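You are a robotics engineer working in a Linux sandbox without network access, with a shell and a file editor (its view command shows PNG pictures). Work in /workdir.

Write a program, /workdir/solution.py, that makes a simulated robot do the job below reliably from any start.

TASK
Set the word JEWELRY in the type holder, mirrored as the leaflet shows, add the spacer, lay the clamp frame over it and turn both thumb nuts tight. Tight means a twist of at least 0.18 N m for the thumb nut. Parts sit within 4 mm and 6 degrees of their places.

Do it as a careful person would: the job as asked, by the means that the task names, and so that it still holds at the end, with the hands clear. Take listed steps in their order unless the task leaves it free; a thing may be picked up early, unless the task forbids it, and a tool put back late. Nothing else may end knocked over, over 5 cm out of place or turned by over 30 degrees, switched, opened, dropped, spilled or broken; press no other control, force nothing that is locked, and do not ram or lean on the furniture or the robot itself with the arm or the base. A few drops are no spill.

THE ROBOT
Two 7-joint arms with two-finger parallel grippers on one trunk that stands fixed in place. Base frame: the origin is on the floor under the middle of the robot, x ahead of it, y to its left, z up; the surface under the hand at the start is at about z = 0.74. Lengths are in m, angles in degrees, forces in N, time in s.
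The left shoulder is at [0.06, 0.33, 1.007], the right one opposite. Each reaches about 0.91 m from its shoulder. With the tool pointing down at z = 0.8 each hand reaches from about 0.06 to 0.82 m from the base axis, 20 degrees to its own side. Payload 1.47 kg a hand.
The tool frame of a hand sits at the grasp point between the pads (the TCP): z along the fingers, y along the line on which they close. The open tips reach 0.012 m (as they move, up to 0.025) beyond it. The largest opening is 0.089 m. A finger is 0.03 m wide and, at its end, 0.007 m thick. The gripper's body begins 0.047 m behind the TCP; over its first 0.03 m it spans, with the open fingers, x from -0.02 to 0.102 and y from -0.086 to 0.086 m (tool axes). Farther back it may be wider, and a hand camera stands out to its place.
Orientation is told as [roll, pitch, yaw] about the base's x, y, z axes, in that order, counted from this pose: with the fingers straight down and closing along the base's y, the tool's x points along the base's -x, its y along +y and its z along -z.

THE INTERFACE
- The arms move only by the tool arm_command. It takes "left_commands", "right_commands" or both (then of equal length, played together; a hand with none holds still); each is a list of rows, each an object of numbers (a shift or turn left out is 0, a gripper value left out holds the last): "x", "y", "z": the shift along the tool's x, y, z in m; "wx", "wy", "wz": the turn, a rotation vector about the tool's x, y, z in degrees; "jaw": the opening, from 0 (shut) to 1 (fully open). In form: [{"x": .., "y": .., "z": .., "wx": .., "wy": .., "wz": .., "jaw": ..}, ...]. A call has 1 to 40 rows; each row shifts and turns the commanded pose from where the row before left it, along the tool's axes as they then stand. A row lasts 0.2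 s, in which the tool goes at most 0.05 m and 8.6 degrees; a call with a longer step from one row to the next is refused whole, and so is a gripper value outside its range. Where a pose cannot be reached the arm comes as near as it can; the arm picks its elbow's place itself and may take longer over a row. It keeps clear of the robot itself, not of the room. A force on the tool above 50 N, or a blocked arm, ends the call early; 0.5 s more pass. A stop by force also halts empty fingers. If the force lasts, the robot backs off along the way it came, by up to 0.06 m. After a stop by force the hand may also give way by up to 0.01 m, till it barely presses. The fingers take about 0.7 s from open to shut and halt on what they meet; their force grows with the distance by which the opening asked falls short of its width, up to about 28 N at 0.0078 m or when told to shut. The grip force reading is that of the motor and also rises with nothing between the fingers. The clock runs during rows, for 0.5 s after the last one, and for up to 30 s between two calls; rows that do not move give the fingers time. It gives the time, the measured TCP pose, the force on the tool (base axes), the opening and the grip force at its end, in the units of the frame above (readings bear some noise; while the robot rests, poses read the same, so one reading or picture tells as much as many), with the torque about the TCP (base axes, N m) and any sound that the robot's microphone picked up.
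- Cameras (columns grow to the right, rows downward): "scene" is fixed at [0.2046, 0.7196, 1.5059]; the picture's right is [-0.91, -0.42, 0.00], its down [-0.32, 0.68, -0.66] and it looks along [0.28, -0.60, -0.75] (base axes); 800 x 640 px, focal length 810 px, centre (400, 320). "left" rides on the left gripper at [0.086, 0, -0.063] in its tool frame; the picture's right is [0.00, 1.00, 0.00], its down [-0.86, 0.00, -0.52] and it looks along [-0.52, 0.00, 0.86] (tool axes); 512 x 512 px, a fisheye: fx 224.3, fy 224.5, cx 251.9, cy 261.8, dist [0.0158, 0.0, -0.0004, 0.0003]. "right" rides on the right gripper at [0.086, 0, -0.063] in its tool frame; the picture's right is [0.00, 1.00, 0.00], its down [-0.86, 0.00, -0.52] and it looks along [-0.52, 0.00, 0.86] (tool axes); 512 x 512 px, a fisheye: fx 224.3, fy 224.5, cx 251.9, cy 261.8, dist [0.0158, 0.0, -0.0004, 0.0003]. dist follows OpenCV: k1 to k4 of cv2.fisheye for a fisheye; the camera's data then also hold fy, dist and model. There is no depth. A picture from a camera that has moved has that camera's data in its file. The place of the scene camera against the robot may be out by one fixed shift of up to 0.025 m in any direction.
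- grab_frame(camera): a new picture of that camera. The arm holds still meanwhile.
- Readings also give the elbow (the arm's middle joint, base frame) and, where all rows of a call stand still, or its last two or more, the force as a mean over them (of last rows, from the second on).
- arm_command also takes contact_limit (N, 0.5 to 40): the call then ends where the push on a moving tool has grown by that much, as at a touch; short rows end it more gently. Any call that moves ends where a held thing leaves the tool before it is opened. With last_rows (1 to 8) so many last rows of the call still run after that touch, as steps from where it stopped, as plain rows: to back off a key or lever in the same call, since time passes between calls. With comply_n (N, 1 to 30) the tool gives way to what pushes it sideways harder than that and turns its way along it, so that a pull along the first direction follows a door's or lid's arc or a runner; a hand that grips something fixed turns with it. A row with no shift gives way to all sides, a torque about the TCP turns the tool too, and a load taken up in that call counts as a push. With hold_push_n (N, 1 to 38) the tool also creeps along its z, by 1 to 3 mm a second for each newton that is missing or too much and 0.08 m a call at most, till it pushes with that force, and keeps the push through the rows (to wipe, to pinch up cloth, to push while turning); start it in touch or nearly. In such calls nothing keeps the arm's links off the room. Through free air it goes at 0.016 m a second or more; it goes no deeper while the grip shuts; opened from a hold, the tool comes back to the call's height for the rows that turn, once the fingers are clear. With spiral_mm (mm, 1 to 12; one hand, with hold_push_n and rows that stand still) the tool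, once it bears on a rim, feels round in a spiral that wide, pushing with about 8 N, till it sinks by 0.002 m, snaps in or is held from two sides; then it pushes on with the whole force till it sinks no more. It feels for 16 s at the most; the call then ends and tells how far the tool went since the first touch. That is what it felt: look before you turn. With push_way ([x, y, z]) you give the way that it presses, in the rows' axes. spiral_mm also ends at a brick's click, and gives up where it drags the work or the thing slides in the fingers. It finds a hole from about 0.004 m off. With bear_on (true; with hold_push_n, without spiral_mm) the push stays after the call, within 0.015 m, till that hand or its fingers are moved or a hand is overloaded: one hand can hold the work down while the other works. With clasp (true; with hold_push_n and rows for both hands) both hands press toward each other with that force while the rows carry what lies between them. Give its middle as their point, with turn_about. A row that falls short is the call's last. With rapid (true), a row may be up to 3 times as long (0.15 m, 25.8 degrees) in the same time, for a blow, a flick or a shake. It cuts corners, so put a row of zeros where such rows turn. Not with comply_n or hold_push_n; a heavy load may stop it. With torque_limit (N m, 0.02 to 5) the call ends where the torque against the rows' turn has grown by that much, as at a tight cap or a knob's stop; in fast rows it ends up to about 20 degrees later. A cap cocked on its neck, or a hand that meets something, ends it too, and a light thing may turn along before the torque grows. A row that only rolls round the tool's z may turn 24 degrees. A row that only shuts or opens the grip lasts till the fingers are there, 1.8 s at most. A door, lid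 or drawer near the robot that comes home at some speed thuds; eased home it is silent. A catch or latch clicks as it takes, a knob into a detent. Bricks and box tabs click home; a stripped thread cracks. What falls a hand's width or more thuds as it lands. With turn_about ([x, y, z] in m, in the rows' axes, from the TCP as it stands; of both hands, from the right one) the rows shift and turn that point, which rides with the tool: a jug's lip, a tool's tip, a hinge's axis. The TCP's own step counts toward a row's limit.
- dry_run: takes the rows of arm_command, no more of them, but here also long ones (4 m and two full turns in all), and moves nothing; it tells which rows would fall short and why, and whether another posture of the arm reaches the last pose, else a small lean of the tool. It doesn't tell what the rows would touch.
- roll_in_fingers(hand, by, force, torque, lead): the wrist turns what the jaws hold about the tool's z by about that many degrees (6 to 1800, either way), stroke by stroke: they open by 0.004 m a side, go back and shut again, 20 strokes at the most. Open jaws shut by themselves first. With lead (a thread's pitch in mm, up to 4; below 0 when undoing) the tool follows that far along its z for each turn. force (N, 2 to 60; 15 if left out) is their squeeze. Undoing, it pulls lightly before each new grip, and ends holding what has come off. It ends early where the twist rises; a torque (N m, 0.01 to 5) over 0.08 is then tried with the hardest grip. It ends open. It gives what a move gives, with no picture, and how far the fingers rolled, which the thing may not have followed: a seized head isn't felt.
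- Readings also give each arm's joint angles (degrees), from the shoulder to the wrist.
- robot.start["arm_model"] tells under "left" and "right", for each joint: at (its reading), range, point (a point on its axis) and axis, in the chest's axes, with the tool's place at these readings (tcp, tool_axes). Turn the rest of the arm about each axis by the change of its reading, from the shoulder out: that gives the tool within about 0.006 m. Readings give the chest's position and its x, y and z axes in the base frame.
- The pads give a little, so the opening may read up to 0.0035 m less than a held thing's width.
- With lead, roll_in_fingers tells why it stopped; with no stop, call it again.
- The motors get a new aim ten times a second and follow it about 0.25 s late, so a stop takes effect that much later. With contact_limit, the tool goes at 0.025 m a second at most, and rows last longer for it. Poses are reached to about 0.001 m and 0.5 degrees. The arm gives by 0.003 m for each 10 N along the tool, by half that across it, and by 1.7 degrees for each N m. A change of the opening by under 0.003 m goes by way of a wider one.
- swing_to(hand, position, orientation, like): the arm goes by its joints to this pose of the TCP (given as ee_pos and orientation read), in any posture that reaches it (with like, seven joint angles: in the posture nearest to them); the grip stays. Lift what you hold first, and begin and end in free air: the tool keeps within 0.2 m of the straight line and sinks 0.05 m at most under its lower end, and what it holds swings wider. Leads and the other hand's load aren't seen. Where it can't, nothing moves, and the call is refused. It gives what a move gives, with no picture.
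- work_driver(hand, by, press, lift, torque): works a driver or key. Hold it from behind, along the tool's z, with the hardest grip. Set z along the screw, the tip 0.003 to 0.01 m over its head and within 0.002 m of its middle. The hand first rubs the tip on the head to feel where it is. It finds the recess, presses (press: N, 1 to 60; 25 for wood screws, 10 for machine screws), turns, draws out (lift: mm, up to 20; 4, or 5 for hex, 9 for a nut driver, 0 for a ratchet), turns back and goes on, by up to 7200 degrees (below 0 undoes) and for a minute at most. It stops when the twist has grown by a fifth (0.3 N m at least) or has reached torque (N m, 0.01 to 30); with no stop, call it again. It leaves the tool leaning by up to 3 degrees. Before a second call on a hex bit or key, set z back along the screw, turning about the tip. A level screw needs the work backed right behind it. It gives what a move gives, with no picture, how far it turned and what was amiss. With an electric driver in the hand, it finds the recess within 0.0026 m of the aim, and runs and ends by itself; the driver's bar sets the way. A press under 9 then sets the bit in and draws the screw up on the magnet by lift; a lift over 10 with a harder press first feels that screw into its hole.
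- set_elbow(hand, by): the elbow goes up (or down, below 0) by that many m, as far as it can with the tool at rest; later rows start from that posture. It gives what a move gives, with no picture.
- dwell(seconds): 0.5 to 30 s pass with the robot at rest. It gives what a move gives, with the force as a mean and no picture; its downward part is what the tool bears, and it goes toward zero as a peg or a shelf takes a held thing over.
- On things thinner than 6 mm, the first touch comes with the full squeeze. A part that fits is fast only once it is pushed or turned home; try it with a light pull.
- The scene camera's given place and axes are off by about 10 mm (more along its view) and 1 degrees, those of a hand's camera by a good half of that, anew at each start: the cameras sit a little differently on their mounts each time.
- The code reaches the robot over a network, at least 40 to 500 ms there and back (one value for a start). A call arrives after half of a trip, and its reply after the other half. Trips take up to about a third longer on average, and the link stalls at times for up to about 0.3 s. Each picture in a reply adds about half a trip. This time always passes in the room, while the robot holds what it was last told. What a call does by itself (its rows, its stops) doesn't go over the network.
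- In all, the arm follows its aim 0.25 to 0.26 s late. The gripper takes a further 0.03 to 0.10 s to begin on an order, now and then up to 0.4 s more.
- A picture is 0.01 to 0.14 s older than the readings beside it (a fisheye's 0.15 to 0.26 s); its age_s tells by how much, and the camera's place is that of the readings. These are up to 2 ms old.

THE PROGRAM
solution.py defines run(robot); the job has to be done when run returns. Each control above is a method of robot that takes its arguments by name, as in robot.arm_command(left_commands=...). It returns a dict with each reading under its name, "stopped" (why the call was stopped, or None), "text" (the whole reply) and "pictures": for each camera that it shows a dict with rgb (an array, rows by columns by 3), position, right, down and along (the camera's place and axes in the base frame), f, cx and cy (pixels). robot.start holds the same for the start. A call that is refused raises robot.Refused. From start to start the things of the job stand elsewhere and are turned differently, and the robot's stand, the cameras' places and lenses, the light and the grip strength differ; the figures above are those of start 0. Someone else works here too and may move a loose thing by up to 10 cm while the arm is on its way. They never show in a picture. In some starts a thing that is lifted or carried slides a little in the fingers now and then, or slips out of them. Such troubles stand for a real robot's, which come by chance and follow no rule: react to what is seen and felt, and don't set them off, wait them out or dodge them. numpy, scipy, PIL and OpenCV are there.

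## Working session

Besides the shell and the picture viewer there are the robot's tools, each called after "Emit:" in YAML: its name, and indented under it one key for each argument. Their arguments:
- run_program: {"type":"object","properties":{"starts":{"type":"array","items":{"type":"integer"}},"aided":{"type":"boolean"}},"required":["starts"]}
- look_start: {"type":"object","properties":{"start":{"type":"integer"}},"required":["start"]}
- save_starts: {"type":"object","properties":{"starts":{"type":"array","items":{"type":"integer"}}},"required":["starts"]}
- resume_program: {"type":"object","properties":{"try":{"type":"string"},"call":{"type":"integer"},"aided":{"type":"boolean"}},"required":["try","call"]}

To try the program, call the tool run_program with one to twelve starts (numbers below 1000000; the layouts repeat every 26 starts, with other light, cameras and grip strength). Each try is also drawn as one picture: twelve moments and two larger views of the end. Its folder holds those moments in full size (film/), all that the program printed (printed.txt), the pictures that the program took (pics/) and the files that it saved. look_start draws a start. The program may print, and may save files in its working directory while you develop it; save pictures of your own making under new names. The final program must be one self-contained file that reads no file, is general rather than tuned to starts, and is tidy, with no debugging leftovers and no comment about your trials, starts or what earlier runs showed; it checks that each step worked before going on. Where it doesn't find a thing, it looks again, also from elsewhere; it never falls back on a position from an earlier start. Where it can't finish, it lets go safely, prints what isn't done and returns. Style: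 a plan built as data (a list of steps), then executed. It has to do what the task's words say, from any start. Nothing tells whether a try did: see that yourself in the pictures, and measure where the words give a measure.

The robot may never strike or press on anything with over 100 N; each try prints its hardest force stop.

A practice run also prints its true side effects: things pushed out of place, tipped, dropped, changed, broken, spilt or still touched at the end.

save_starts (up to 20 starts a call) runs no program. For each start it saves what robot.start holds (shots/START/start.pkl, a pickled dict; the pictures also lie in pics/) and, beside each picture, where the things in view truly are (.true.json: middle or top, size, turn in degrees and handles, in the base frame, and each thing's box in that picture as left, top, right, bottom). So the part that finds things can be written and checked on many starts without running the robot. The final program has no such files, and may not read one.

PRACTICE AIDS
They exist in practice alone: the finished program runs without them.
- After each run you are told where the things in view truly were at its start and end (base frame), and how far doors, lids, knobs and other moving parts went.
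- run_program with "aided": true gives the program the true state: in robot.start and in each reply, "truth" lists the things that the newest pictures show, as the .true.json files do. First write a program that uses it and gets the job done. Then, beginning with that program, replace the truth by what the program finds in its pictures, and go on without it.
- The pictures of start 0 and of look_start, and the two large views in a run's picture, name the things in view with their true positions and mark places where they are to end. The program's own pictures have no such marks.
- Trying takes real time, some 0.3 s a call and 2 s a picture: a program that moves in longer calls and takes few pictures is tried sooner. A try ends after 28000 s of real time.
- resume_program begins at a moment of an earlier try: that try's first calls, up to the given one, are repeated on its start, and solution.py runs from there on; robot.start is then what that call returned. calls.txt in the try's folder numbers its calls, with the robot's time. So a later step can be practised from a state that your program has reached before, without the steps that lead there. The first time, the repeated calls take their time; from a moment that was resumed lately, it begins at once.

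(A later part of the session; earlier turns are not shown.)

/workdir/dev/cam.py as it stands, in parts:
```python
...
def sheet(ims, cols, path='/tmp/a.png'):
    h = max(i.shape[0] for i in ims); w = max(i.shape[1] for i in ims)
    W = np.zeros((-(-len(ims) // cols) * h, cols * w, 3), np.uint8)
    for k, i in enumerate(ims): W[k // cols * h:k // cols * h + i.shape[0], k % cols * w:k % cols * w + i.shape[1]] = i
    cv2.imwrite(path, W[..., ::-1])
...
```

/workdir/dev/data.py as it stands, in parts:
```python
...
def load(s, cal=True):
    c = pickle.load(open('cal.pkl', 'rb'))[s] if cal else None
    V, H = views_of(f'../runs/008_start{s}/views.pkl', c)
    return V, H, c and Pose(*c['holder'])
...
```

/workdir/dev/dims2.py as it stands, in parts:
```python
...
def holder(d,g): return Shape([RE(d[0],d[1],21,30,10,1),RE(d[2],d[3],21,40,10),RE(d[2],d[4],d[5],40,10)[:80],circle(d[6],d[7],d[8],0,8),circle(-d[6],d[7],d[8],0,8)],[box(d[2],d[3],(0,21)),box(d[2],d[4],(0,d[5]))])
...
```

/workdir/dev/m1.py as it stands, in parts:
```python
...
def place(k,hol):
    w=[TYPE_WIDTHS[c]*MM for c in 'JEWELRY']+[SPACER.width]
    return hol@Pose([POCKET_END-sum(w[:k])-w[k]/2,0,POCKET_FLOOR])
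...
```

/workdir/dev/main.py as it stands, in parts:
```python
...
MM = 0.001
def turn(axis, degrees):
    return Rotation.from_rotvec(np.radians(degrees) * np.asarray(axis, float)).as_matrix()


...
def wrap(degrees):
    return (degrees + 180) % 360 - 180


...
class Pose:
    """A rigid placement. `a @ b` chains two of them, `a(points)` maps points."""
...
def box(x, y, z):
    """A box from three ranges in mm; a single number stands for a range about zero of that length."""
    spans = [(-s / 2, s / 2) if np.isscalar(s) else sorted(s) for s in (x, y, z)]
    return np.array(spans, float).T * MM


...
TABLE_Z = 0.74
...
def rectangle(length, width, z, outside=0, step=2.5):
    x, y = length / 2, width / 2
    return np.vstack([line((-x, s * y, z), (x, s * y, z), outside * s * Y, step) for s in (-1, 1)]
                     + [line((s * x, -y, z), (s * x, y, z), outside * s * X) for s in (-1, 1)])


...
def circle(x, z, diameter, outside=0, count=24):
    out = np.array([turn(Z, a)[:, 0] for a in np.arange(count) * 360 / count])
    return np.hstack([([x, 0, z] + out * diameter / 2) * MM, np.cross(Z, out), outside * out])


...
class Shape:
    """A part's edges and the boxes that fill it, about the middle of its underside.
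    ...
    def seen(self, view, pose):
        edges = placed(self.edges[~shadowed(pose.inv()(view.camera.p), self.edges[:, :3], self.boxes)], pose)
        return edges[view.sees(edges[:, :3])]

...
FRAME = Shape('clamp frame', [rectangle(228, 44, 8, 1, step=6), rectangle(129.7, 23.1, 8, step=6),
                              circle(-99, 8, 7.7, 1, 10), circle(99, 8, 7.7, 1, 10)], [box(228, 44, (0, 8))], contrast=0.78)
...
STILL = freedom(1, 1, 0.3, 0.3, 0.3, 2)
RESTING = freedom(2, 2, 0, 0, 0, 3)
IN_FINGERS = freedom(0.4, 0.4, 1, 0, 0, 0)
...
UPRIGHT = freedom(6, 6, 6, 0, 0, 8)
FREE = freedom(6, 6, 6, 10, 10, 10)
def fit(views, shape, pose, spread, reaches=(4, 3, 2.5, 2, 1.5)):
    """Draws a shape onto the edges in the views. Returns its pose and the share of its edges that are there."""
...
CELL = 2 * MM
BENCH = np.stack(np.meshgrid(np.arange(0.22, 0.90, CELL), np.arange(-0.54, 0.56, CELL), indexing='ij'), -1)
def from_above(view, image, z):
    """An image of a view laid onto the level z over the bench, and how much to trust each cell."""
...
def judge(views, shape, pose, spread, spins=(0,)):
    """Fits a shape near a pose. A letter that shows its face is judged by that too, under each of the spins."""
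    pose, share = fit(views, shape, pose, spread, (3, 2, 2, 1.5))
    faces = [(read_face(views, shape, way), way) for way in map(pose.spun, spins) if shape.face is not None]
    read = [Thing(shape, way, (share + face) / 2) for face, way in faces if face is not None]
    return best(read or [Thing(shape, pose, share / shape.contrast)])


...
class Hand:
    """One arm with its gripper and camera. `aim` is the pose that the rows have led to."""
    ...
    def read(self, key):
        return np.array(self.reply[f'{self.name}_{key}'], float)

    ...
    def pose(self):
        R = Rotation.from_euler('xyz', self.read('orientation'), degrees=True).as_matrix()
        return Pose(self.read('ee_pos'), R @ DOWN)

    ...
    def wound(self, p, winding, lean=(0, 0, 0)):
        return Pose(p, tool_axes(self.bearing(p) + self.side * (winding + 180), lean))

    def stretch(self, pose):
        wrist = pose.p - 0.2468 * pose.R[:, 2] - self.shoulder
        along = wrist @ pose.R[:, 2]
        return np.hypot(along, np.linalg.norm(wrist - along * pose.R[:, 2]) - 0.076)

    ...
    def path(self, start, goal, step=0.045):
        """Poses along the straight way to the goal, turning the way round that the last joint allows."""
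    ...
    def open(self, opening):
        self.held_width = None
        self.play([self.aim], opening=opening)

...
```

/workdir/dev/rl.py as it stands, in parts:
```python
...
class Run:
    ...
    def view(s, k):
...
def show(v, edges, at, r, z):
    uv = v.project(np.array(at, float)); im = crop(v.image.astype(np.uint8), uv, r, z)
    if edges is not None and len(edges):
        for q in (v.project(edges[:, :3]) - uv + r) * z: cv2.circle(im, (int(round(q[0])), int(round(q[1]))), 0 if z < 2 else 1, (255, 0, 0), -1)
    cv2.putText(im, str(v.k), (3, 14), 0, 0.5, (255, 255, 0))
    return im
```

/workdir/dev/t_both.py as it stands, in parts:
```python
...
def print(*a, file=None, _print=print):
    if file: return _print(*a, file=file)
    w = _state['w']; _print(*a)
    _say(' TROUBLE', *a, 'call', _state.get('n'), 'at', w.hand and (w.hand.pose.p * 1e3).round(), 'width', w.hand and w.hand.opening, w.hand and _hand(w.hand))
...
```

View /tmp/a.png

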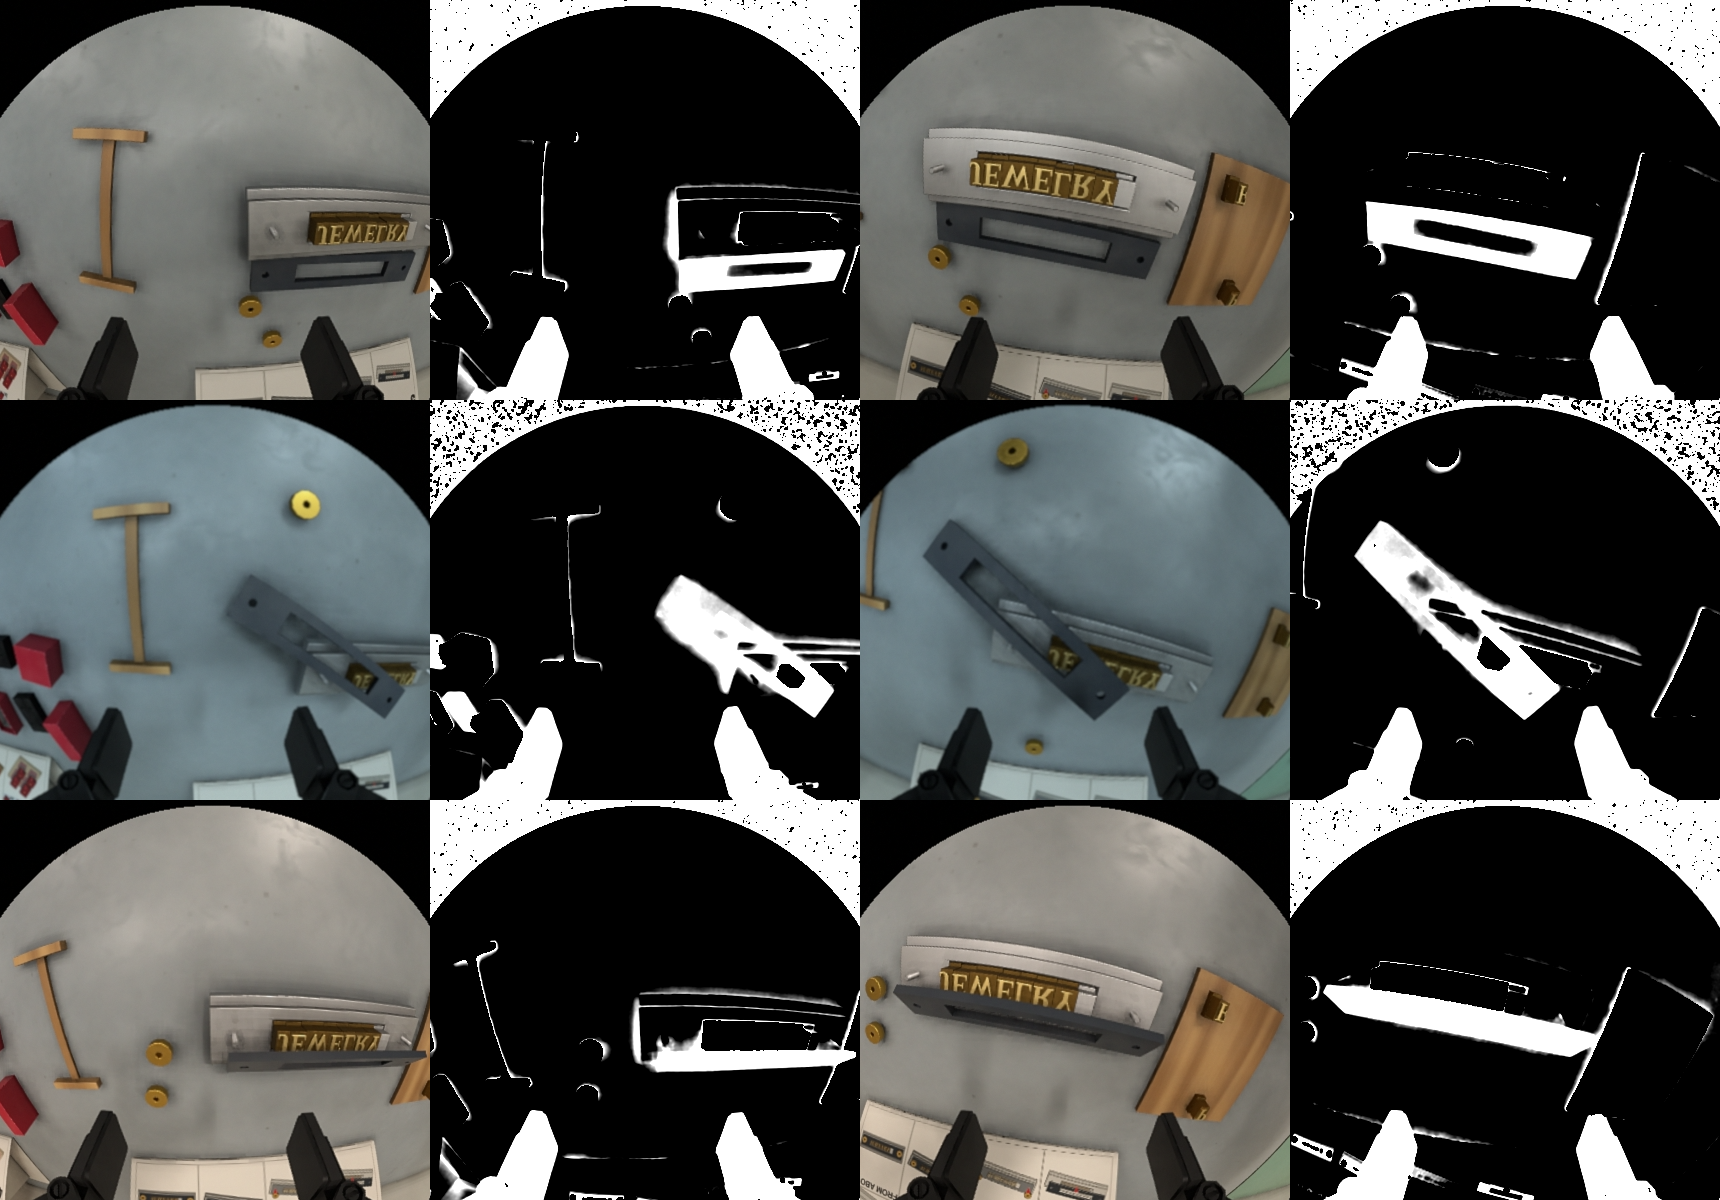

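```bash
cd /workdir/dev; export OMP_NUM_THREADS=1; cat > f2.py <<'E'
from rl import *
import main
from scipy.optimize import differential_evolution
from scipy.ndimage import map_coordinates
BOXES=[part for s in (-1,1) for part in (box(228,(s*11.55,s*22),(0,8)), box((s*64.85,s*114),44,(0,8)))]
def model(kind):
    if kind=='old': return FRAME
    zs=(0,8)
    if kind=='pol': e=[x for z in zs for x in (rectangle(228,44,z,1,step=6),rectangle(129.7,23.1,z,step=6),circle(-99,z,7.7,1,10),circle(99,z,7.7,1,10))]
    if kind=='nopol': e=[x for z in zs for x in (rectangle(228,44,z,step=6),rectangle(129.7,23.1,z,step=6))]+[circle(-99,8,7.7,1,10),circle(99,8,7.7,1,10)]
    if kind=='nohole': e=[x for z in zs for x in (rectangle(228,44,z,1,step=6),rectangle(129.7,23.1,z,step=6))]+[circle(-99,8,7.7,1,10),circle(99,8,7.7,1,10)]
    return Shape('clamp frame',e,BOXES,contrast=0.78)
def dark(v):
    red,yel,light=np.moveaxis(v.tint,-1,0)
    return (np.clip((-light-0.3)/0.25,0,1)*(np.abs(red)<0.2)*(np.abs(yel)<0.25)).astype(np.float32)
def volume(views):
    out=[]
    ds=[dark(v) for v in views]
    for z in TABLE_Z+np.arange(4,65,6)*MM:
        t=0;w=1.0
        for v,d in zip(views,ds):
            im,tr=from_above(v,d,z); t=t+im*tr; w=w+tr
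        out.append(t/w)
    return np.dstack(out)**2
def find_dark(vol,shape,place,seed=0):
    pts=shape.points[shape.points[:,2]==0][::2]
    def body(q):
        R=Rotation.from_euler('xyz',q[3:].T,degrees=True).as_matrix()
        return q[:3].T[:,None]+pts@R.transpose(0,2,1)
    def cost(q):
        c=(body(q)-[*BENCH[0,0],TABLE_Z+4*MM])/[CELL,CELL,6*MM]
        c[...,2]+=np.clip(-c[...,2],0,0.5)
        return -map_coordinates(vol,c.T,order=1).mean(0)
    r=differential_evolution(cost,[(place[0]-.08,place[0]+.08),(place[1]-.08,place[1]+.08),(TABLE_Z+0.004,TABLE_Z+0.05),(-90,90),(-25,25),(-10,190)],vectorized=True,updating='deferred',seed=seed,popsize=30,maxiter=150,polish=False,tol=0.003)
    R=Rotation.from_euler('xyz',r.x[3:],degrees=True).as_matrix()
    return Pose(r.x[:3]-R@shape.middle,R),-r.fun,r.nit
def ftruth(views):
    return [t for v in views for t in v.truth if t['name']=='clamp frame']
if __name__=='__main__':
  ims=[]
  for name,k in (('019_start22',105),('019_start23',115),('019_start24',176)):
    r=Run(name); views=[r.view(i) for i in range(k,k+4)]
    t0=time.time(); vol=volume(views); print(name,time.time()-t0,ftruth(views)[0])
    c=np.array(ftruth(views)[0]['centre'])
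    for seed in range(3):
        t0=time.time(); p,f,n=find_dark(vol,model('pol'),c+np.random.default_rng(seed).normal(0,.03,3),seed)
        print('  ',((p(FRAME.middle)-c)*1e3).round(1),round(p.yaw),round(p.tilt),round(f,2),n,'%.1fs'%(time.time()-t0))
        for kind in ('old','pol','nopol','nohole'):
            m=model(kind); q,_=fit(views,m,p,FREE,(8,6,5,4,3)); t=judge(views,m,q,FREE)
            print('       ',kind,((t.middle-c)*1e3).round(1),round(t.pose.yaw,1),round(t.pose.tilt,1),round(t.merit,2))
    ims+=[show(v,m.seen(v,t.pose),c,140,1.5) for v in views]
  sheet(ims,4)
E
python3 f2.py
```

```text
019_start22 1.1333973407745361 {'name': 'clamp frame', 'centre': [0.596, -0.051, 0.744], 'size': [0.228, 0.044, 0.008], 'yaw': 88.0, 'tilt': 0, 'foot_top_z': [0.74, 0.748]}
   [0.1 1.4 1.9] 88 10 0.92 50 0.1s
        old [-0.  -0.2 -0. ] 87.7 0.2 0.96
        pol [-0.1 -0.2  0.1] 87.7 0.4 0.92
        nopol [-0.  -0.2  0.1] 87.7 0.4 1.02
        nohole [-0.1 -0.2  0.1] 87.7 0.4 0.92
   [-0.2  1.3  1.6] 88 11 0.92 48 0.1s
        old [-0.  -0.2 -0. ] 87.7 0.2 0.96
        pol [-0.1 -0.2  0.1] 87.7 0.4 0.92
        nopol [-0.  -0.2  0.1] 87.7 0.4 1.02
        nohole [-0.1 -0.2  0.1] 87.7 0.4 0.92
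   [-0.   1.4  1.6] 88 11 0.92 47 0.1s
        old [-0.  -0.2 -0. ] 87.7 0.2 0.96
        pol [-0.1 -0.2  0.1] 87.7 0.4 0.92
        nopol [-0.  -0.2  0.1] 87.7 0.4 1.02
        nohole [-0.1 -0.2  0.1] 87.7 0.4 0.92
019_start23 1.046415090560913 {'name': 'clamp frame', 'centre': [0.505, -0.046, 0.772], 'size': [0.228, 0.044, 0.008], 'yaw': 62.0, 'tilt': 15, 'foot_top_z': [0.74, 0.803]}
   [ 4.3  3.4 -7.7] 61 14 0.74 49 0.1s
        old [-0.1 -0.1  0.1] 62.3 15.8 0.85
        pol [-0.1 -0.1  0.1] 62.2 15.7 0.84
        nopol [-0.2 -0.1  0.2] 62.2 15.7 0.94
        nohole [-0.1 -0.1  0.1] 62.2 15.7 0.84
   [ 4.4  3.6 -7.7] 61 14 0.74 52 0.2s
        old [-0.1 -0.1  0.1] 62.3 15.8 0.85
        pol [-0.1 -0.1  0.1] 62.2 15.7 0.84
        nopol [-0.2 -0.1  0.2] 62.2 15.7 0.94
        nohole [-0.1 -0.1  0.1] 62.2 15.7 0.84
   [ 4.3  3.2 -7.8] 61 14 0.74 59 0.2s
        old [-0.1 -0.1  0.1] 62.3 15.8 0.85
        pol [-0.1 -0.1  0.1] 62.2 15.7 0.84
        nopol [-0.2 -0.1  0.2] 62.2 15.7 0.94
        nohole [-0.1 -0.1  0.1] 62.2 15.7 0.84
019_start24 1.0045750141143799 {'name': 'clamp frame', 'centre': [0.556, -0.041, 0.772], 'size': [0.228, 0.044, 0.008], 'yaw': 90.0, 'tilt': 45, 'foot_top_z': [0.754, 0.791]}
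   [ 1.4  0.8 -3.2] 90 46 0.98 49 0.1s
        old [-0.4 -0.5  0.7] 90.3 45.0 0.88
        pol [-0.4 -0.5  0.8] 90.3 44.9 0.88
        nopol [-0.4 -0.5  0.8] 90.3 44.9 0.97
        nohole [-0.4 -0.5  0.8] 90.3 44.9 0.88
   [ 1.7  0.9 -3.5] 90 46 0.98 40 0.1s
        old [-0.4 -0.5  0.7] 90.3 45.0 0.88
        pol [-0.4 -0.5  0.8] 90.3 44.9 0.88
        nopol [-0.4 -0.5  0.8] 90.3 44.9 0.97
        nohole [-0.4 -0.5  0.8] 90.3 44.9 0.88
   [ 0.7  1.  -2.3] 90 47 0.98 39 0.1s
        old [-0.4 -0.5  0.7] 90.3 45.0 0.88
        pol [-0.4 -0.5  0.8] 90.3 44.9 0.88
        nopol [-0.4 -0.5  0.8] 90.3 44.9 0.97
        nohole [-0.4 -0.5  0.8] 90.3 44.9 0.88
```

```bash
cd /workdir/dev; export OMP_NUM_THREADS=1; ls ../runs | tr '\n' ' '; cat > f3.py <<'E'
from f2 import *
import os
for d in sorted(os.listdir('../runs')):
    if not os.path.exists(f'../runs/{d}/views.pkl') or d<'010': continue
    try: r=Run(d)
    except Exception as e: continue
    for k,l in enumerate(r.log):
        if l['step'] and 'frame' in l['step'] and l['tag'][-2] in ('pick','check_hold') or (l['seated'] and len(l['seated'])>=9 and 'check_holder' in l['tag']):
            v=r.view(k); T=ftruth([v])
            if not T: continue
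            c=np.array(T[0]['centre']); kind=[t for t in l['tag'] if t in('pick','check_hold','check_holder')][-1]
            fr=[t for t in v.loose+v.seated+[v.load] if t and t.shape is FRAME]
            if not fr: continue
            s=''
            for m in map(model,('old','pol','nopol')):
                t=judge([v],m,fr[0].pose,dict(pick=RESTING,check_hold=IN_FINGERS,check_holder=STILL)[kind])
                s+=' | %s y%.1f m%.2f'%(((t.middle-c)*1e3).round(1),wrap(2*(t.pose.yaw-T[0]['yaw']))/2,t.merit)
            print(d[:11],k,kind[-6:],s)
E
python3 f3.py | cut -c1-150
```

```text
003_start6 004_start0 005_start0 006_start18 006_start6 006_start7 007_start0 008_start0 008_start10 008_start17 008_start18 008_start20 008_start3 008_start6 008_start7 009_start0 009_start5 010_start1 010_start10 010_start3 010_start6 011_start1 012_start1 013_start10 013_start17 013_start18 013_start2 013_start20 013_start3 013_start6 013_start7 014_start11 014_start4 014_start8 014_start9 015_start12 015_start13 015_start14 015_start15 016_start8 017_start8 018_start11 019_start16 019_start19 019_start21 019_start22 019_start23 019_start24 010_start1 68 holder  | [-0.4 -0.9 -0.2] y0.3 m0.97 | [-0.4 -0.9 -0.2] y0.2 m0.88 | [-0.4 -0.9 -0.2] y0.2 m0.88
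010_start1 73 holder  | [-0.4 -1.5 -0.3] y0.3 m0.82 | [-0.6 -0.2 -0.3] y0.4 m0.80 | [-0.6 -0.2 -0.3] y0.4 m0.82
010_start1 78 holder  | [-0.5 -0.  -0.2] y-0.2 m0.84 | [-0.5 -0.  -0.2] y-0.2 m0.77 | [-0.5 -0.  -0.2] y-0.2 m0.79
010_start10 76 holder  | [ 0.4 -0.2 -0.4] y0.1 m0.93 | [ 0.4 -0.3 -0.3] y0.1 m0.83 | [ 0.4 -0.3 -0.3] y0.1 m0.83
010_start10 81 holder  | [-0.2 -0.4 -0.1] y0.2 m0.85 | [-0.2 -0.5 -0.2] y0.2 m0.79 | [-0.2 -0.5 -0. ] y0.2 m0.82
010_start10 92 holder  | [-0.  -0.6 -0.4] y0.3 m0.85 | [-0.2 -0.6 -0.4] y0.4 m0.82 | [-0.2 -0.6 -0.4] y0.4 m0.82
010_start10 109 holder  | [-0.2 -0.7 -0.5] y-0.1 m0.76 | [-0.2 -0.7 -0.5] y-0.1 m0.70 | [-0.2 -0.7 -0.5] y-0.1 m0.70
010_start6 80 holder  | [ 0.1 -0.7 -0.3] y-0.2 m0.92 | [ 0.1 -0.7 -0.4] y-0.2 m0.79 | [ 0.1 -0.7 -0.4] y-0.2 m0.79
010_start6 81 holder  | [ 0.9 -4.2 -0.4] y-0.1 m0.38 | [ 1.  -4.5 -0.5] y-0.1 m0.49 | [ 0.8 -3.  -0.3] y-0.1 m0.66
010_start6 82 holder  | [ 1.  -1.3 -0.5] y0.3 m0.55 | [ 1.1 -1.4 -0.6] y0.2 m0.59 | [ 1.1 -1.4 -0.6] y0.2 m0.70
010_start6 183 holder  | [ 0.3 -0.4 -0.3] y-0.4 m0.87 | [ 0.3 -0.5 -0.3] y-0.4 m0.72 | [ 0.3 -0.5 -0.3] y-0.4 m0.72
010_start6 188 holder  | [-0.2 -1.3 -0.4] y-0.3 m0.79 | [-0.2 -1.3 -0.4] y-0.3 m0.73 | [-0.2 -1.3 -0.4] y-0.3 m0.74
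010_start6 200 holder  | [ 1.  -1.7 -0.4] y-1.0 m0.44 | [ 0.6 -1.7 -0.4] y-0.6 m0.54 | [ 0.6 -1.2  0.2] y-0.6 m0.66
010_start6 205 holder  | [ 0.3 -1.5 -0.3] y-0.1 m0.90 | [ 0.2  0.3 -0.3] y-0.2 m0.90 | [ 0.2  0.3 -0.3] y-0.2 m0.91
013_start10 144 holder  | [-0.3 -1.3 -0.5] y0.1 m0.90 | [-0.3 -1.3 -0.5] y0.1 m0.80 | [-0.3 -1.3 -0.5] y0.1 m0.80
013_start10 149 holder  | [ 0.  -0.2 -0. ] y0.1 m0.87 | [ 0.1 -0.2 -0.2] y0.1 m0.84 | [ 0.1 -0.2 -0.3] y0.1 m0.94
013_start10 154 holder  | [ 0.1 -0.7 -0.3] y-0.3 m0.83 | [ 0.1 -0.7 -0.2] y-0.3 m0.79 | [ 0.1 -0.7 -0.2] y-0.3 m0.79
013_start17 64 holder  | [ 0.7 -2.  -0.6] y-0.2 m0.89 | [ 0.7 -2.  -0.6] y-0.2 m0.82 | [ 0.7 -2.  -0.6] y-0.2 m0.82
013_start17 69 holder  | [ 0.4 -0.1 -0.2] y0.1 m0.85 | [ 0.5  0.3 -0.2] y0.0 m0.76 | [ 0.5  0.2 -0.2] y0.0 m0.77
013_start17 74 holder  | [-0.3 -1.  -0.4] y-0.4 m0.87 | [-0.3  0.5 -0.4] y-0.4 m0.90 | [-0.3  0.5 -0.4] y-0.4 m0.91
013_start18 75 holder  | [-0.2 -1.3 -0.5] y-0.2 m0.89 | [-0.2 -1.3 -0.4] y-0.2 m0.79 | [-0.2 -1.3 -0.4] y-0.2 m0.79
013_start18 80 holder  | [-0.1  0.4 -0.3] y0.0 m0.76 | [-0.1  0.4 -0.3] y-0.0 m0.71 | [-0.1  0.4 -0.3] y-0.0 m0.72
013_start18 85 holder  | [-0.9  0.2 -0.6] y-0.3 m0.72 | [-0.9  0.2 -0.7] y-0.3 m0.67 | [-0.9  0.2 -0.6] y-0.3 m0.68
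013_start2 76 holder  | [-0.5 -1.9 -0.3] y-0.1 m0.96 | [-0.5 -1.8 -0.3] y-0.1 m0.86 | [-0.5 -1.8 -0.3] y-0.1 m0.86
013_start2 81 holder  | [ 0.2 -1.  -0.2] y0.0 m0.86 | [ 0.4 -0.5 -0.2] y-0.1 m0.75 | [ 0.4 -0.1 -0.2] y-0.1 m0.76
013_start2 86 holder  | [-0.1  0.  -0.2] y0.4 m0.83 | [-0.1  0.  -0.1] y0.4 m0.81 | [-0.1 -0.  -0.1] y0.4 m0.82
013_start20 70 holder  | [ 0.4 -2.1 -0.5] y0.1 m0.93 | [ 0.4 -0.2 -0.2] y0.0 m0.89 | [ 0.4 -0.2 -0.2] y0.0 m0.89
013_start20 75 holder  | [-0.2  0.7 -0. ] y0.4 m0.84 | [-0.3  0.6 -0.2] y0.4 m0.77 | [-0.3  0.6 -0.2] y0.4 m0.79
013_start20 80 holder  | [-0.  -0.6 -0.5] y-0.2 m0.83 | [-0.  -0.6 -0.5] y-0.2 m0.80 | [-0.  -0.6 -0.6] y-0.2 m0.82
013_start3 91 holder  | [-0.2 -1.6 -0.2] y0.4 m0.81 | [-0.2 -1.6 -0.2] y0.4 m0.71 | [-0.2 -1.6 -0.2] y0.4 m0.71
013_start3 96 holder  | [-0.4 -0.5 -0.4] y0.5 m0.75 | [-0.3 -0.2 -0.4] y0.4 m0.78 | [-0.3 -0.3 -0.4] y0.4 m0.79
013_start3 101 holder  | [-0.3 -0.8 -0.4] y-0.1 m0.81 | [-0.3 -0.8 -0.3] y-0.1 m0.76 | [-0.3 -0.8 -0.3] y-0.1 m0.77
013_start6 108 holder  | [-0.1 -0.8 -0.2] y-0.1 m0.94 | [-0.2 -0.9 -0.2] y-0.2 m0.78 | [-0.2 -0.9 -0.2] y-0.2 m0.78
013_start6 113 holder  | [ 0.  -0.4 -0.4] y-0.1 m0.85 | [ 0.  -0.4 -0.4] y-0.0 m0.72 | [ 0.  -0.4 -0.4] y-0.0 m0.73
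013_start6 121 holder  | [-0.1 -1.5 -0.3] y-0.6 m0.86 | [ 0.1  0.1 -0.3] y-0.5 m0.92 | [ 0.1  0.1 -0.3] y-0.5 m0.94
013_start7 77 holder  | [-0.4 -1.6 -0.7] y0.0 m0.95 | [-0.3 -1.6 -0.6] y0.0 m0.94 | [-0.3 -1.6 -0.6] y0.0 m0.94
013_start7 82 holder  | [-0.4 -0.6 -0.2] y0.2 m0.95 | [-0.4 -0.7 -0.3] y0.2 m0.91 | [-0.4 -0.6 -0.3] y0.2 m0.91
013_start7 87 holder  | [ 0.3 -0.4 -0.4] y-0.3 m0.91 | [ 0.3 -0.5 -0.3] y-0.3 m0.90 | [ 0.3 -0.5 -0.3] y-0.3 m0.91
019_start19 113 holder  | [-0.1 -1.8 -0.4] y-0.3 m1.00 | [-0.1 -1.8 -0.4] y-0.3 m0.88 | [-0.1 -1.8 -0.4] y-0.3 m0.88
019_start19 121 holder  | [-0.1 -1.9 -0.3] y-0.2 m1.01 | [-0.1 -1.9 -0.3] y-0.2 m0.89 | [-0.1 -1.9 -0.3] y-0.2 m0.89
019_start19 126 holder  | [ 0.1 -0.6 -0.2] y-0.0 m0.83 | [-0.1 -0.7 -0.3] y0.2 m0.72 | [-0.1 -0.6 -0.3] y0.1 m0.74
019_start19 140 holder  | [ 0.2 -0.4 -0.2] y0.1 m0.75 | [ 0.3 -0.5 -0.2] y0.1 m0.75 | [ 0.3 -0.7 -0.2] y0.1 m0.76
019_start19 145 holder  | [-0.2 -1.4 -0.4] y-0.0 m0.87 | [-0.3 -1.4 -0.4] y-0.0 m0.87 | [-0.3 -1.3 -0.4] y-0.0 m0.89Traceback (most recent call last):
  File "/workdir/dev/f3.py", line 8, in <module>
    if l['step'] and 'frame' in l['step'] and l['tag'][-2] in ('pick','check_hold') or (l['seated'] and len(l['seated'])>=9 and 'check_holder' in l['tag']):
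                                              ~~~~~~~~^^^^
IndexError: list index out of range
```

```bash
cd /workdir/dev; export OMP_NUM_THREADS=1; cat > f3.py <<'E'
from f2 import *
import os
for d in sorted(os.listdir('../runs')):
    if not os.path.exists(f'../runs/{d}/views.pkl') or d<'010': continue
    try: r=Run(d)
    except Exception as e: continue
    for k,l in enumerate(r.log):
        if l['step'] and 'frame' in l['step'] and l['tag'][-1:] in (['pick'],):
            v=r.view(k); T=ftruth([v])
            if not T: continue
            c=np.array(T[0]['centre']); kind=[t for t in l['tag'] if t in('pick','check_hold','check_holder')][-1]
            fr=[t for t in v.loose+v.seated+[v.load] if t and t.shape is FRAME]
            if not fr: continue
            s=''
            for m in map(model,('old','pol','nopol')):
                cl=[r.view(k-2),r.view(k-1)]
                t=judge(cl,m,fr[0].pose,UPRIGHT); s+=' | %s'%(((t.middle-c)*1e3).round(1))
                t=judge([v],m,t.pose,RESTING)
                s+=' %s m%.2f'%(((t.middle-c)*1e3).round(1)[:2],t.merit)
            print(d[:11],k,s)
E
python3 f3.py | cut -c1-150; grep -h -A8 "hold .*" ../runs/01[39]_*/log.txt | grep -A6 "STEP lay" | head -0; for d in ../runs/013_* ../runs/019_start19; do awk '/STEP lay/{p=1} /STEP tighten/{p=0} p&&/felt/{n++} END{printf "%d ", n}' $d/log.txt; done
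```

```text
010_start1 66  | [-0.2  0.1  0.5] [-0.3 -0.3] m0.97 | [-0.2  0.1  0.6] [-0.3 -0.3] m0.87 | [-0.2  0.1  0.5] [-0.3 -0.3] m0.90
010_start10 74  | [0.3 0.2 0.2] [0.2 0.1] m0.95 | [0.3 0.2 0.2] [0.2 0.1] m0.85 | [0.3 0.2 0.2] [0.2 0.1] m0.87
010_start6 78  | [-0.1 -0.2 -0.1] [-0.2  0.3] m0.76 | [-0.  -0.2 -0.1] [-0.2  0.3] m0.70 | [-0.  -0.2 -0.1] [-0.2  0.3] m0.71
010_start6 181  | [-0.2 -0.8 -0.1] [-0.5 -0.2] m0.72 | [-0.2 -0.9 -0. ] [-0.5 -0.2] m0.67 | [-0.2 -0.9 -0. ] [-0.5 -0.2] m0.68
013_start10 142  | [0.2 0.3 0.4] [ 0.4 -0. ] m0.95 | [0.3 0.2 0.4] [ 0.4 -0. ] m0.85 | [0.3 0.2 0.4] [ 0.4 -0. ] m0.87
013_start17 62  | [ 0.2  0.5 -0.4] [0.3 0.5] m0.97 | [ 0.2  0.5 -0.4] [0.3 0.5] m0.88 | [ 0.2  0.5 -0.3] [0.3 0.5] m0.91
013_start18 73  | [-0.4 -0.4  0.2] [-0.5 -0.2] m0.93 | [-0.4 -0.4  0.2] [-0.5 -0.2] m0.83 | [-0.4 -0.4  0.2] [-0.5 -0.2] m0.85
013_start2 74  | [ 0.  -0.1  0.3] [-0.2  0. ] m0.97 | [ 0.  -0.2  0.3] [-0.2  0. ] m0.85 | [-0.  -0.2  0.3] [-0.2  0. ] m0.87
013_start20 68  | [-0.   0.  -0.3] [-0.  -0.2] m1.03 | [ 0.  -0.  -0.3] [-0.  -0.1] m0.96 | [ 0.  -0.  -0.3] [-0.  -0.1] m0.98
013_start3 89  | [-0.1 -0.1  0.2] [-0.1 -0.1] m0.92 | [-0.  -0.1  0.2] [-0.1 -0.1] m0.87 | [-0.  -0.1  0.2] [-0.1 -0.1] m0.91
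013_start6 106  | [ 0.1 -0.4 -0.5] [-0.2  0.1] m0.77 | [ 0.1 -0.5 -0.4] [-0.2  0.1] m0.71 | [ 0.1 -0.5 -0.4] [-0.2  0.1] m0.72
013_start7 75  | [-0.3 -0.  -0. ] [-0.4  0. ] m1.02 | [-0.3 -0.  -0. ] [-0.4  0. ] m0.95 | [-0.3 -0.  -0. ] [-0.4  0. ] m0.98
019_start19 111  | [0.2 0.1 0. ] [0.2 0.6] m0.98 | [0.3 0.1 0. ] [0.2 0.6] m0.91 | [0.3 0.1 0. ] [0.2 0.6] m0.93
019_start22 104  | [-0.6  0.1  0.4] [-0.4  0. ] m0.99 | [-0.5  0.1  0.4] [-0.4  0. ] m0.93 | [-0.5  0.1  0.4] [-0.4  0. ] m0.95
019_start22 160  | [-0.1  0.   0.1] [-0.3  0.2] m0.70 | [-0.  -0.   0.1] [-0.4  0.3] m0.82 | [ 0.  -0.   0.1] [-0.3  0.3] m1.10
019_start23 114  | [ 0.3 -0.1  0.5] [0.4 0.6] m0.94 | [ 0.3 -0.1  0.4] [0.4 0.6] m0.83 | [ 0.3 -0.1  0.5] [0.4 0.6] m0.85
019_start24 175  | [-0.1 -0.2  0.3] [ 0.  -0.5] m0.97 | [-0.1 -0.2  0.3] [ 0.  -0.5] m0.88 | [-0.1 -0.2  0.3] [ 0.  -0.5] m0.91
2 2 2 2 2 3 2 2 1 
```

```bash
cd /workdir/dev; export OMP_NUM_THREADS=1; cat > f4.py <<'E'
from rl import *
ims=[]
for name,k in (('019_start16',81),('019_start21',86)):
    r=Run(name)
    for i in range(k,k+4):
        v=r.view(i); T=[t for t in v.truth if 'spacer' in t['name']]
        if T: c=T[0]['centre']; tt=T[0]
        ims.append(show(v,None,c,50,4))
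    print(tt, v.holder.p)
sheet(ims,4)
E
python3 f4.py; grep -A12 "FORCED DROP spacer" ../runs/019_start21/log.txt | cut -c1-170
```

```text
{'name': 'spacer', 'centre': [0.585, 0.046, 0.789], 'size': [0.014, 0.027, 0.021], 'yaw': -88.0, 'tilt': 0, 'foot_top_z': [0.779, 0.8]} [0.58 0.   0.74]
{'name': 'spacer', 'centre': [0.535, 0.046, 0.789], 'size': [0.014, 0.027, 0.021], 'yaw': -78.0, 'tilt': 0, 'foot_top_z': [0.779, 0.8]} [0.53 0.   0.74]
 645.2  FORCED DROP spacer [-45.1   1.3  59.8] r[-0.3  0.3 10.9]
 647.9  TROUBLE Trying again: the part has slipped out of the fingers. call 307 at [533.  55. 836.] width 0.0 F[-0.2 -0.3 -0.1] J[ 38  35   1  91  -1  54 -62]
 649.3  WIDE LOOK
 661.5  survey [0. 0. 0.]
 736.5  checked 7 holder [533.8   0.1] -89.9 [([0.534, 0.0], -90.0)] | true off [ 0.3  0.5 -0.5] dy-0 t0 view 102
 736.5 STEP set the spacer at place 8 call 343
 736.5  survey [0. 0. 0.]
 760.2  swing left F[-0.1  0.1  0.4] J[   7  -18  -25  132   -8   66 -103]
 779.9  survey [ 0.  -0.1 -0. ]
 838.6  TROUBLE Giving up: no spacer is to be found. call 394 at [442.  21. 879.] width 0.0886 F[ 0.3 -0.2  0.8] J[  29   10   10  120   -2   50 -159]
 859.7  TROUBLE Not done: set the spacer at place 8. call 395 at None width None None
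 859.7  TROUBLE Not done: lay the clamp frame over the type. call 395 at None width None None
 859.7  TROUBLE Not done: tighten the right thumb nut. call 395 at None width None None
```

View /tmp/a.png

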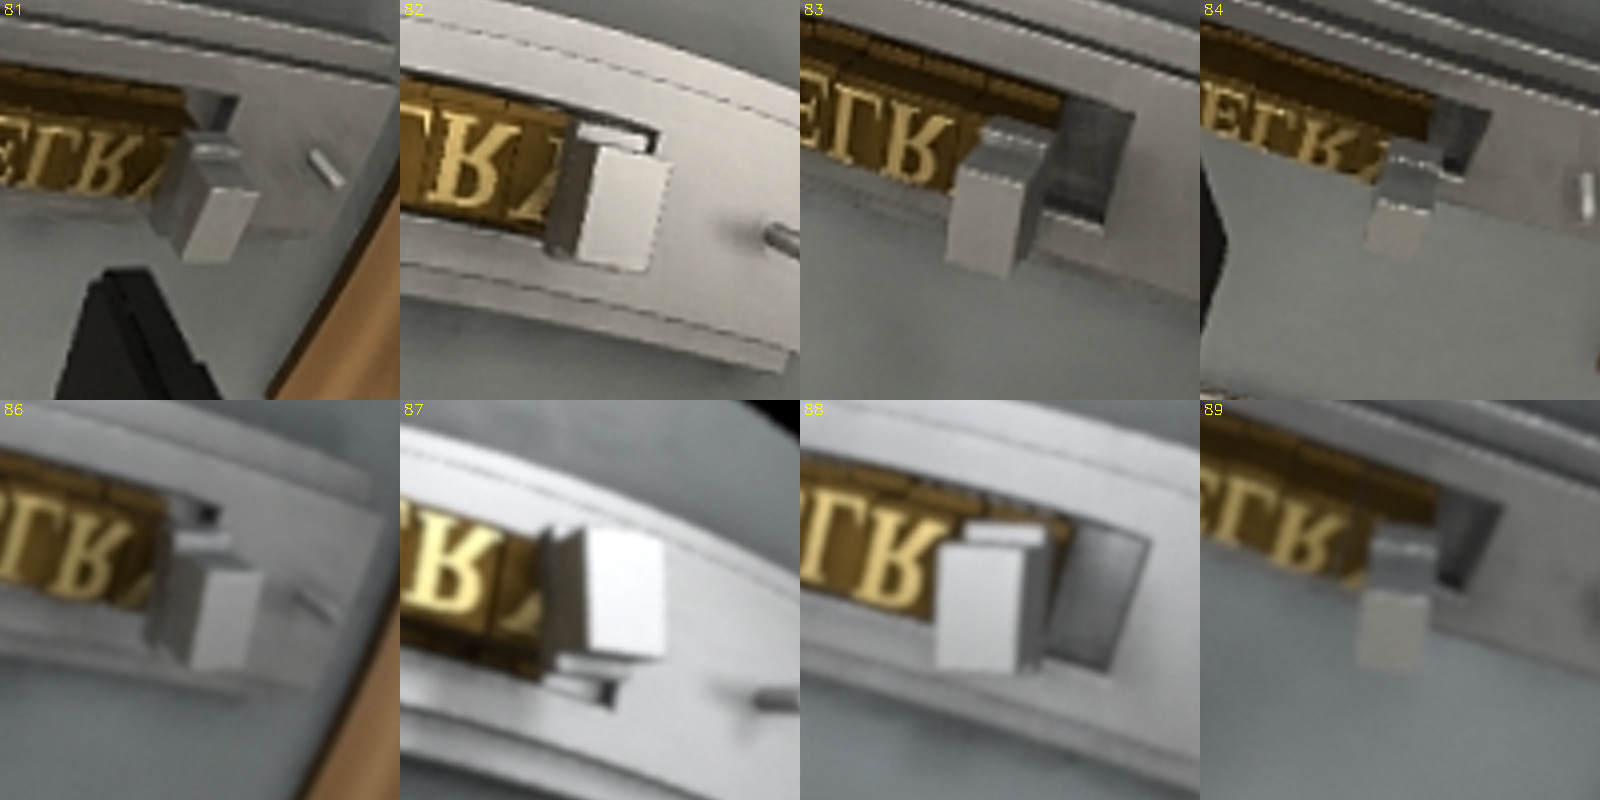

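```bash
cd /workdir/dev; grep -n -i "spacer" ../runs/019_start16/log.txt | cut -c1-190 | head -20; echo; grep -B6 -A3 "arm was blocked" ../runs/019_start23/log.txt | cut -c1-220; echo; grep -B6 -A3 "finds no way" ../runs/019_start24/log.txt | cut -c1-260
```

```text
6:  82.9  holder [583.9   0.3 740. ] -89.99 clamp frame 0.89 t0; thumb nut 0.80 t0; thumb nut 0.87 t0; letter P 0.81 t0; letter F 0.83 t0; letter Y 0.81 t0; letter E 0.76 t0; letter L 0.83 t
96: 526.1 STEP set the spacer at place 8 call 269
97: 532.7  inspect spacer -> spacer m0.86 at [501.8 -86.2 750.6] y64 t0 | true off [ 0.2  0.2 -0.6] dy180 t0 view 79
100: 544.6   picked spacer m0.86 at [501.7 -86.3 750.6] y64 t0 width 21.3 hold err [ 0.4  0.  -1.1] F[ 0.5 -0.7 -0.2] J[ 28  22   1 119   0  39 -34]
101: 547.8  FORCED DROP spacer [-45.7   0.8  59.8] r[-0.2  0.1  4. ]
106: 605.9 STEP set the spacer at place 8 call 318
109: 631.8  inspect spacer -> none  view 103
111: 679.9    noted spacer m0.61 at [ 746.8 -232.1  749.5] y110 t176 | true off [-161.8  278.1   39.5] dy162 t0
113: 719.4  inspect spacer -> none  view 121
115: 767.9    noted spacer m0.58 at [ 596.6 -287.3  749.6] y110 t173 | true off [-11.6 333.3  39.4] dy162 t0
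118: 811.0    noted spacer m0.62 at [ 745.6 -231.6  750.5] y111 t180 | true off [-160.6  277.6   38.5] dy161 t0
119: 811.0  inspect spacer -> none  view 139
121: 842.4    noted spacer m0.60 at [ 813.7 -139.3  758.2] y-178 t92 | true off [-228.7  185.3   30.8] dy90 t0
122: 842.4  inspect spacer -> none  view 145
124: 869.7  inspect spacer -> none  view 151
125: 869.7  TROUBLE Giving up: no spacer is to be found. call 433 at [758. -82. 880.] width 0.0889 F[ 0.1  0.  -0.4] J[   7   56   25   55  -23   62 -151]
126: 879.8  TROUBLE Not done: set the spacer at place 8. call 434 at None width None None

 541.8   picked letter E m0.58 at [528.   59.3 765.8] y-174 t90 width 20.7 hold err [0.9 0.  0.2] F[ 0.3 -0.7 -0.9] J[ 12  38  16  89   0  71 -57]
 552.1   felt True [-104.3 -102.2    7.6] r[ 87.3  55.3 -87.3] F[-0.3 -0.2 -0.9] J[ 15   6  10 146  -2  27   2]
 555.5 STEP set the letter E at place 4 call 204
 565.5  inspect letter E -> letter L m0.66 at [422.  159.1 746.6] y-22 t90 | true off [292.  122.9   5.4] dy117 t0 view 66
 565.5  RESTAGE letter L m0.66 at [422.  159.1 746.6] y-22 t90 1
 565.5  pick left w20.9 gap5.0 grip [21.5 -0.  33.7] wind 0 -> -96 pitch 59 -> -29
 580.9  TROUBLE Trying again: stopped in row 24 (left hand): the arm was blocked (arm near the robot's body); the commanded pose is now the measured one. call 209 at [396. 182. 836.] width 0.0308 F[-0.9  0.6 -0.3] J[-12 
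 580.9 STEP set the letter E at place 4 call 209
 591.2  inspect letter L -> letter L m0.59 at [421.7 159.2 746.6] y-16 t90 | true off [292.3 122.8   5.4] dy111 t0 view 68
 591.2  RESTAGE letter L m0.59 at [421.7 159.2 746.6] y-16 t90 1

 575.6    noted letter L m0.77 at [ 392.4 -155.9  752.2] y-61 t101 | true off [ 0.6  0.9 -0.2] dy179 t101
 575.6  WIDE LOOK
 596.6  inspect letter L -> none  view 62
 603.4  inspect letter L -> letter L m0.76 at [ 392.5 -155.8  752.2] y-63 t101 | true off [ 0.5  0.8 -0.2] dy-179 t101 view 64
 603.4  RESTAGE letter L m0.76 at [ 392.5 -155.8  752.2] y-63 t101 1
 603.4  pick right w13.3 gap5.0 grip [-0.  20.6 27.4] wind 0 -> -97 pitch 56 -> -30
 603.4  TROUBLE Trying again: the right hand finds no way. call 237 at [ 355. -123.  836.] width 0.0888 F[-0.2  0.3  0.4] J[  24   -8   12  150    3   38 -162]
 603.4 STEP set the letter L at place 5 call 237
 614.4  inspect letter L -> letter L m0.75 at [ 392.4 -155.8  752.2] y-63 t101 | true off [ 0.6  0.8 -0.2] dy-179 t101 view 66
 614.4  RESTAGE letter L m0.75 at [ 392.4 -155.8  752.2] y-63 t101 1
```

```bash
cd /workdir/dev; export OMP_NUM_THREADS=1; grep "arm was blocked" ../runs/*/log.txt | cut -c1-30,170-330; grep -h DRY ../runs/019*/log.txt | cut -c1-250 | head -8; cat > f5.py <<'E'
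from rl import *
import os
out=[]
for d in sorted(os.listdir('../runs')):
    if not os.path.exists(f'../runs/{d}/views.pkl') or d<'010': continue
    log=pickle.load(open(f'../runs/{d}/views.pkl','rb'))
    for k,l in enumerate(log):
        h=Hand(types.SimpleNamespace(start=l['last']),l['hand']); p=h.pose
        out.append((round(h.stretch(p),3),d,k,l['tag'][-1:],(p.p-0.2468*p.R[:,2]).round(2),h.read('joint angles').round()))
out.sort(key=lambda o:o[0])
for o in out[:8]+out[20:200:40]: print(*o)
h=Hand(types.SimpleNamespace(start=l['last']),'left'); p=h.wound(np.array([.396,.182,.836]),0); p=Pose(p.p,p.R@turn(Y,-59)); print(p.R[:,2],h.stretch(p),p.p-0.2468*p.R[:,2])
E
python3 f5.py
```

```text
../runs/019_start23/log.txt: 5easured one. call 209 at [396. 182. 836.] width 0.0308 F[-0.9  0.6 -0.3] J[-12   4  33 178  -2 -47 -37]
0.185 013_start20 56 ['look_at'] [0.26 0.19 1.08] [  35.  -34.   -1.  171.   -1.   43. -160.]
0.185 013_start20 57 ['look_at'] [0.3  0.27 1.08] [  20.  -34.   -8.  171.   -6.   43. -155.]
0.186 013_start20 58 ['pick'] [0.29 0.22 1.05] [-13. -29.  47. 169.  36.  37.  38.]
0.208 019_start23 106 ['pick'] [0.27 0.29 0.9 ] [   8.   10.    8.  160.  148.   50. -175.]
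0.218 019_start24 167 ['pick'] [ 0.21 -0.24  0.9 ] [ 32.  48.  -1. 164.  -3. -91.  -1.]
0.219 013_start10 114 ['pick'] [ 0.17 -0.1   0.9 ] [  20.   15.   34.  156. -125.   59.  164.]
0.23 014_start11 27 ['pick'] [0.34 0.21 1.05] [  1. -13.  25. 162.  11.  30. -64.]
0.231 014_start11 25 ['look_at'] [0.3  0.17 1.08] [  24.  -22.   11.  162.    6.   39. -165.]
0.26 014_start8 22 ['pick'] [0.36 0.19 1.04] [  39.   -6.  -14.  156.   -3.   29. -111.]
0.299 014_start8 0 ['survey'] [0.4  0.36 1.15] [   4.  -20.   -9.  149.   -4.   52. -156.]
0.301 013_start7 6 ['survey'] [ 0.4  -0.36  1.15] [   4.  -20.   -8.  148.   -4.   51. -156.]
0.312 014_start8 161 ['look_at'] [0.42 0.22 1.08] [  43.   24.  -34.  114. -162.  -48.    2.]
0.313 019_start23 74 ['look_at'] [0.42 0.21 1.08] [   8.   -4.   11.  146.    1.   38. -161.]
[-0.78  0.35 -0.52] 0.5399757261123735 [0.59 0.1  0.96]
```

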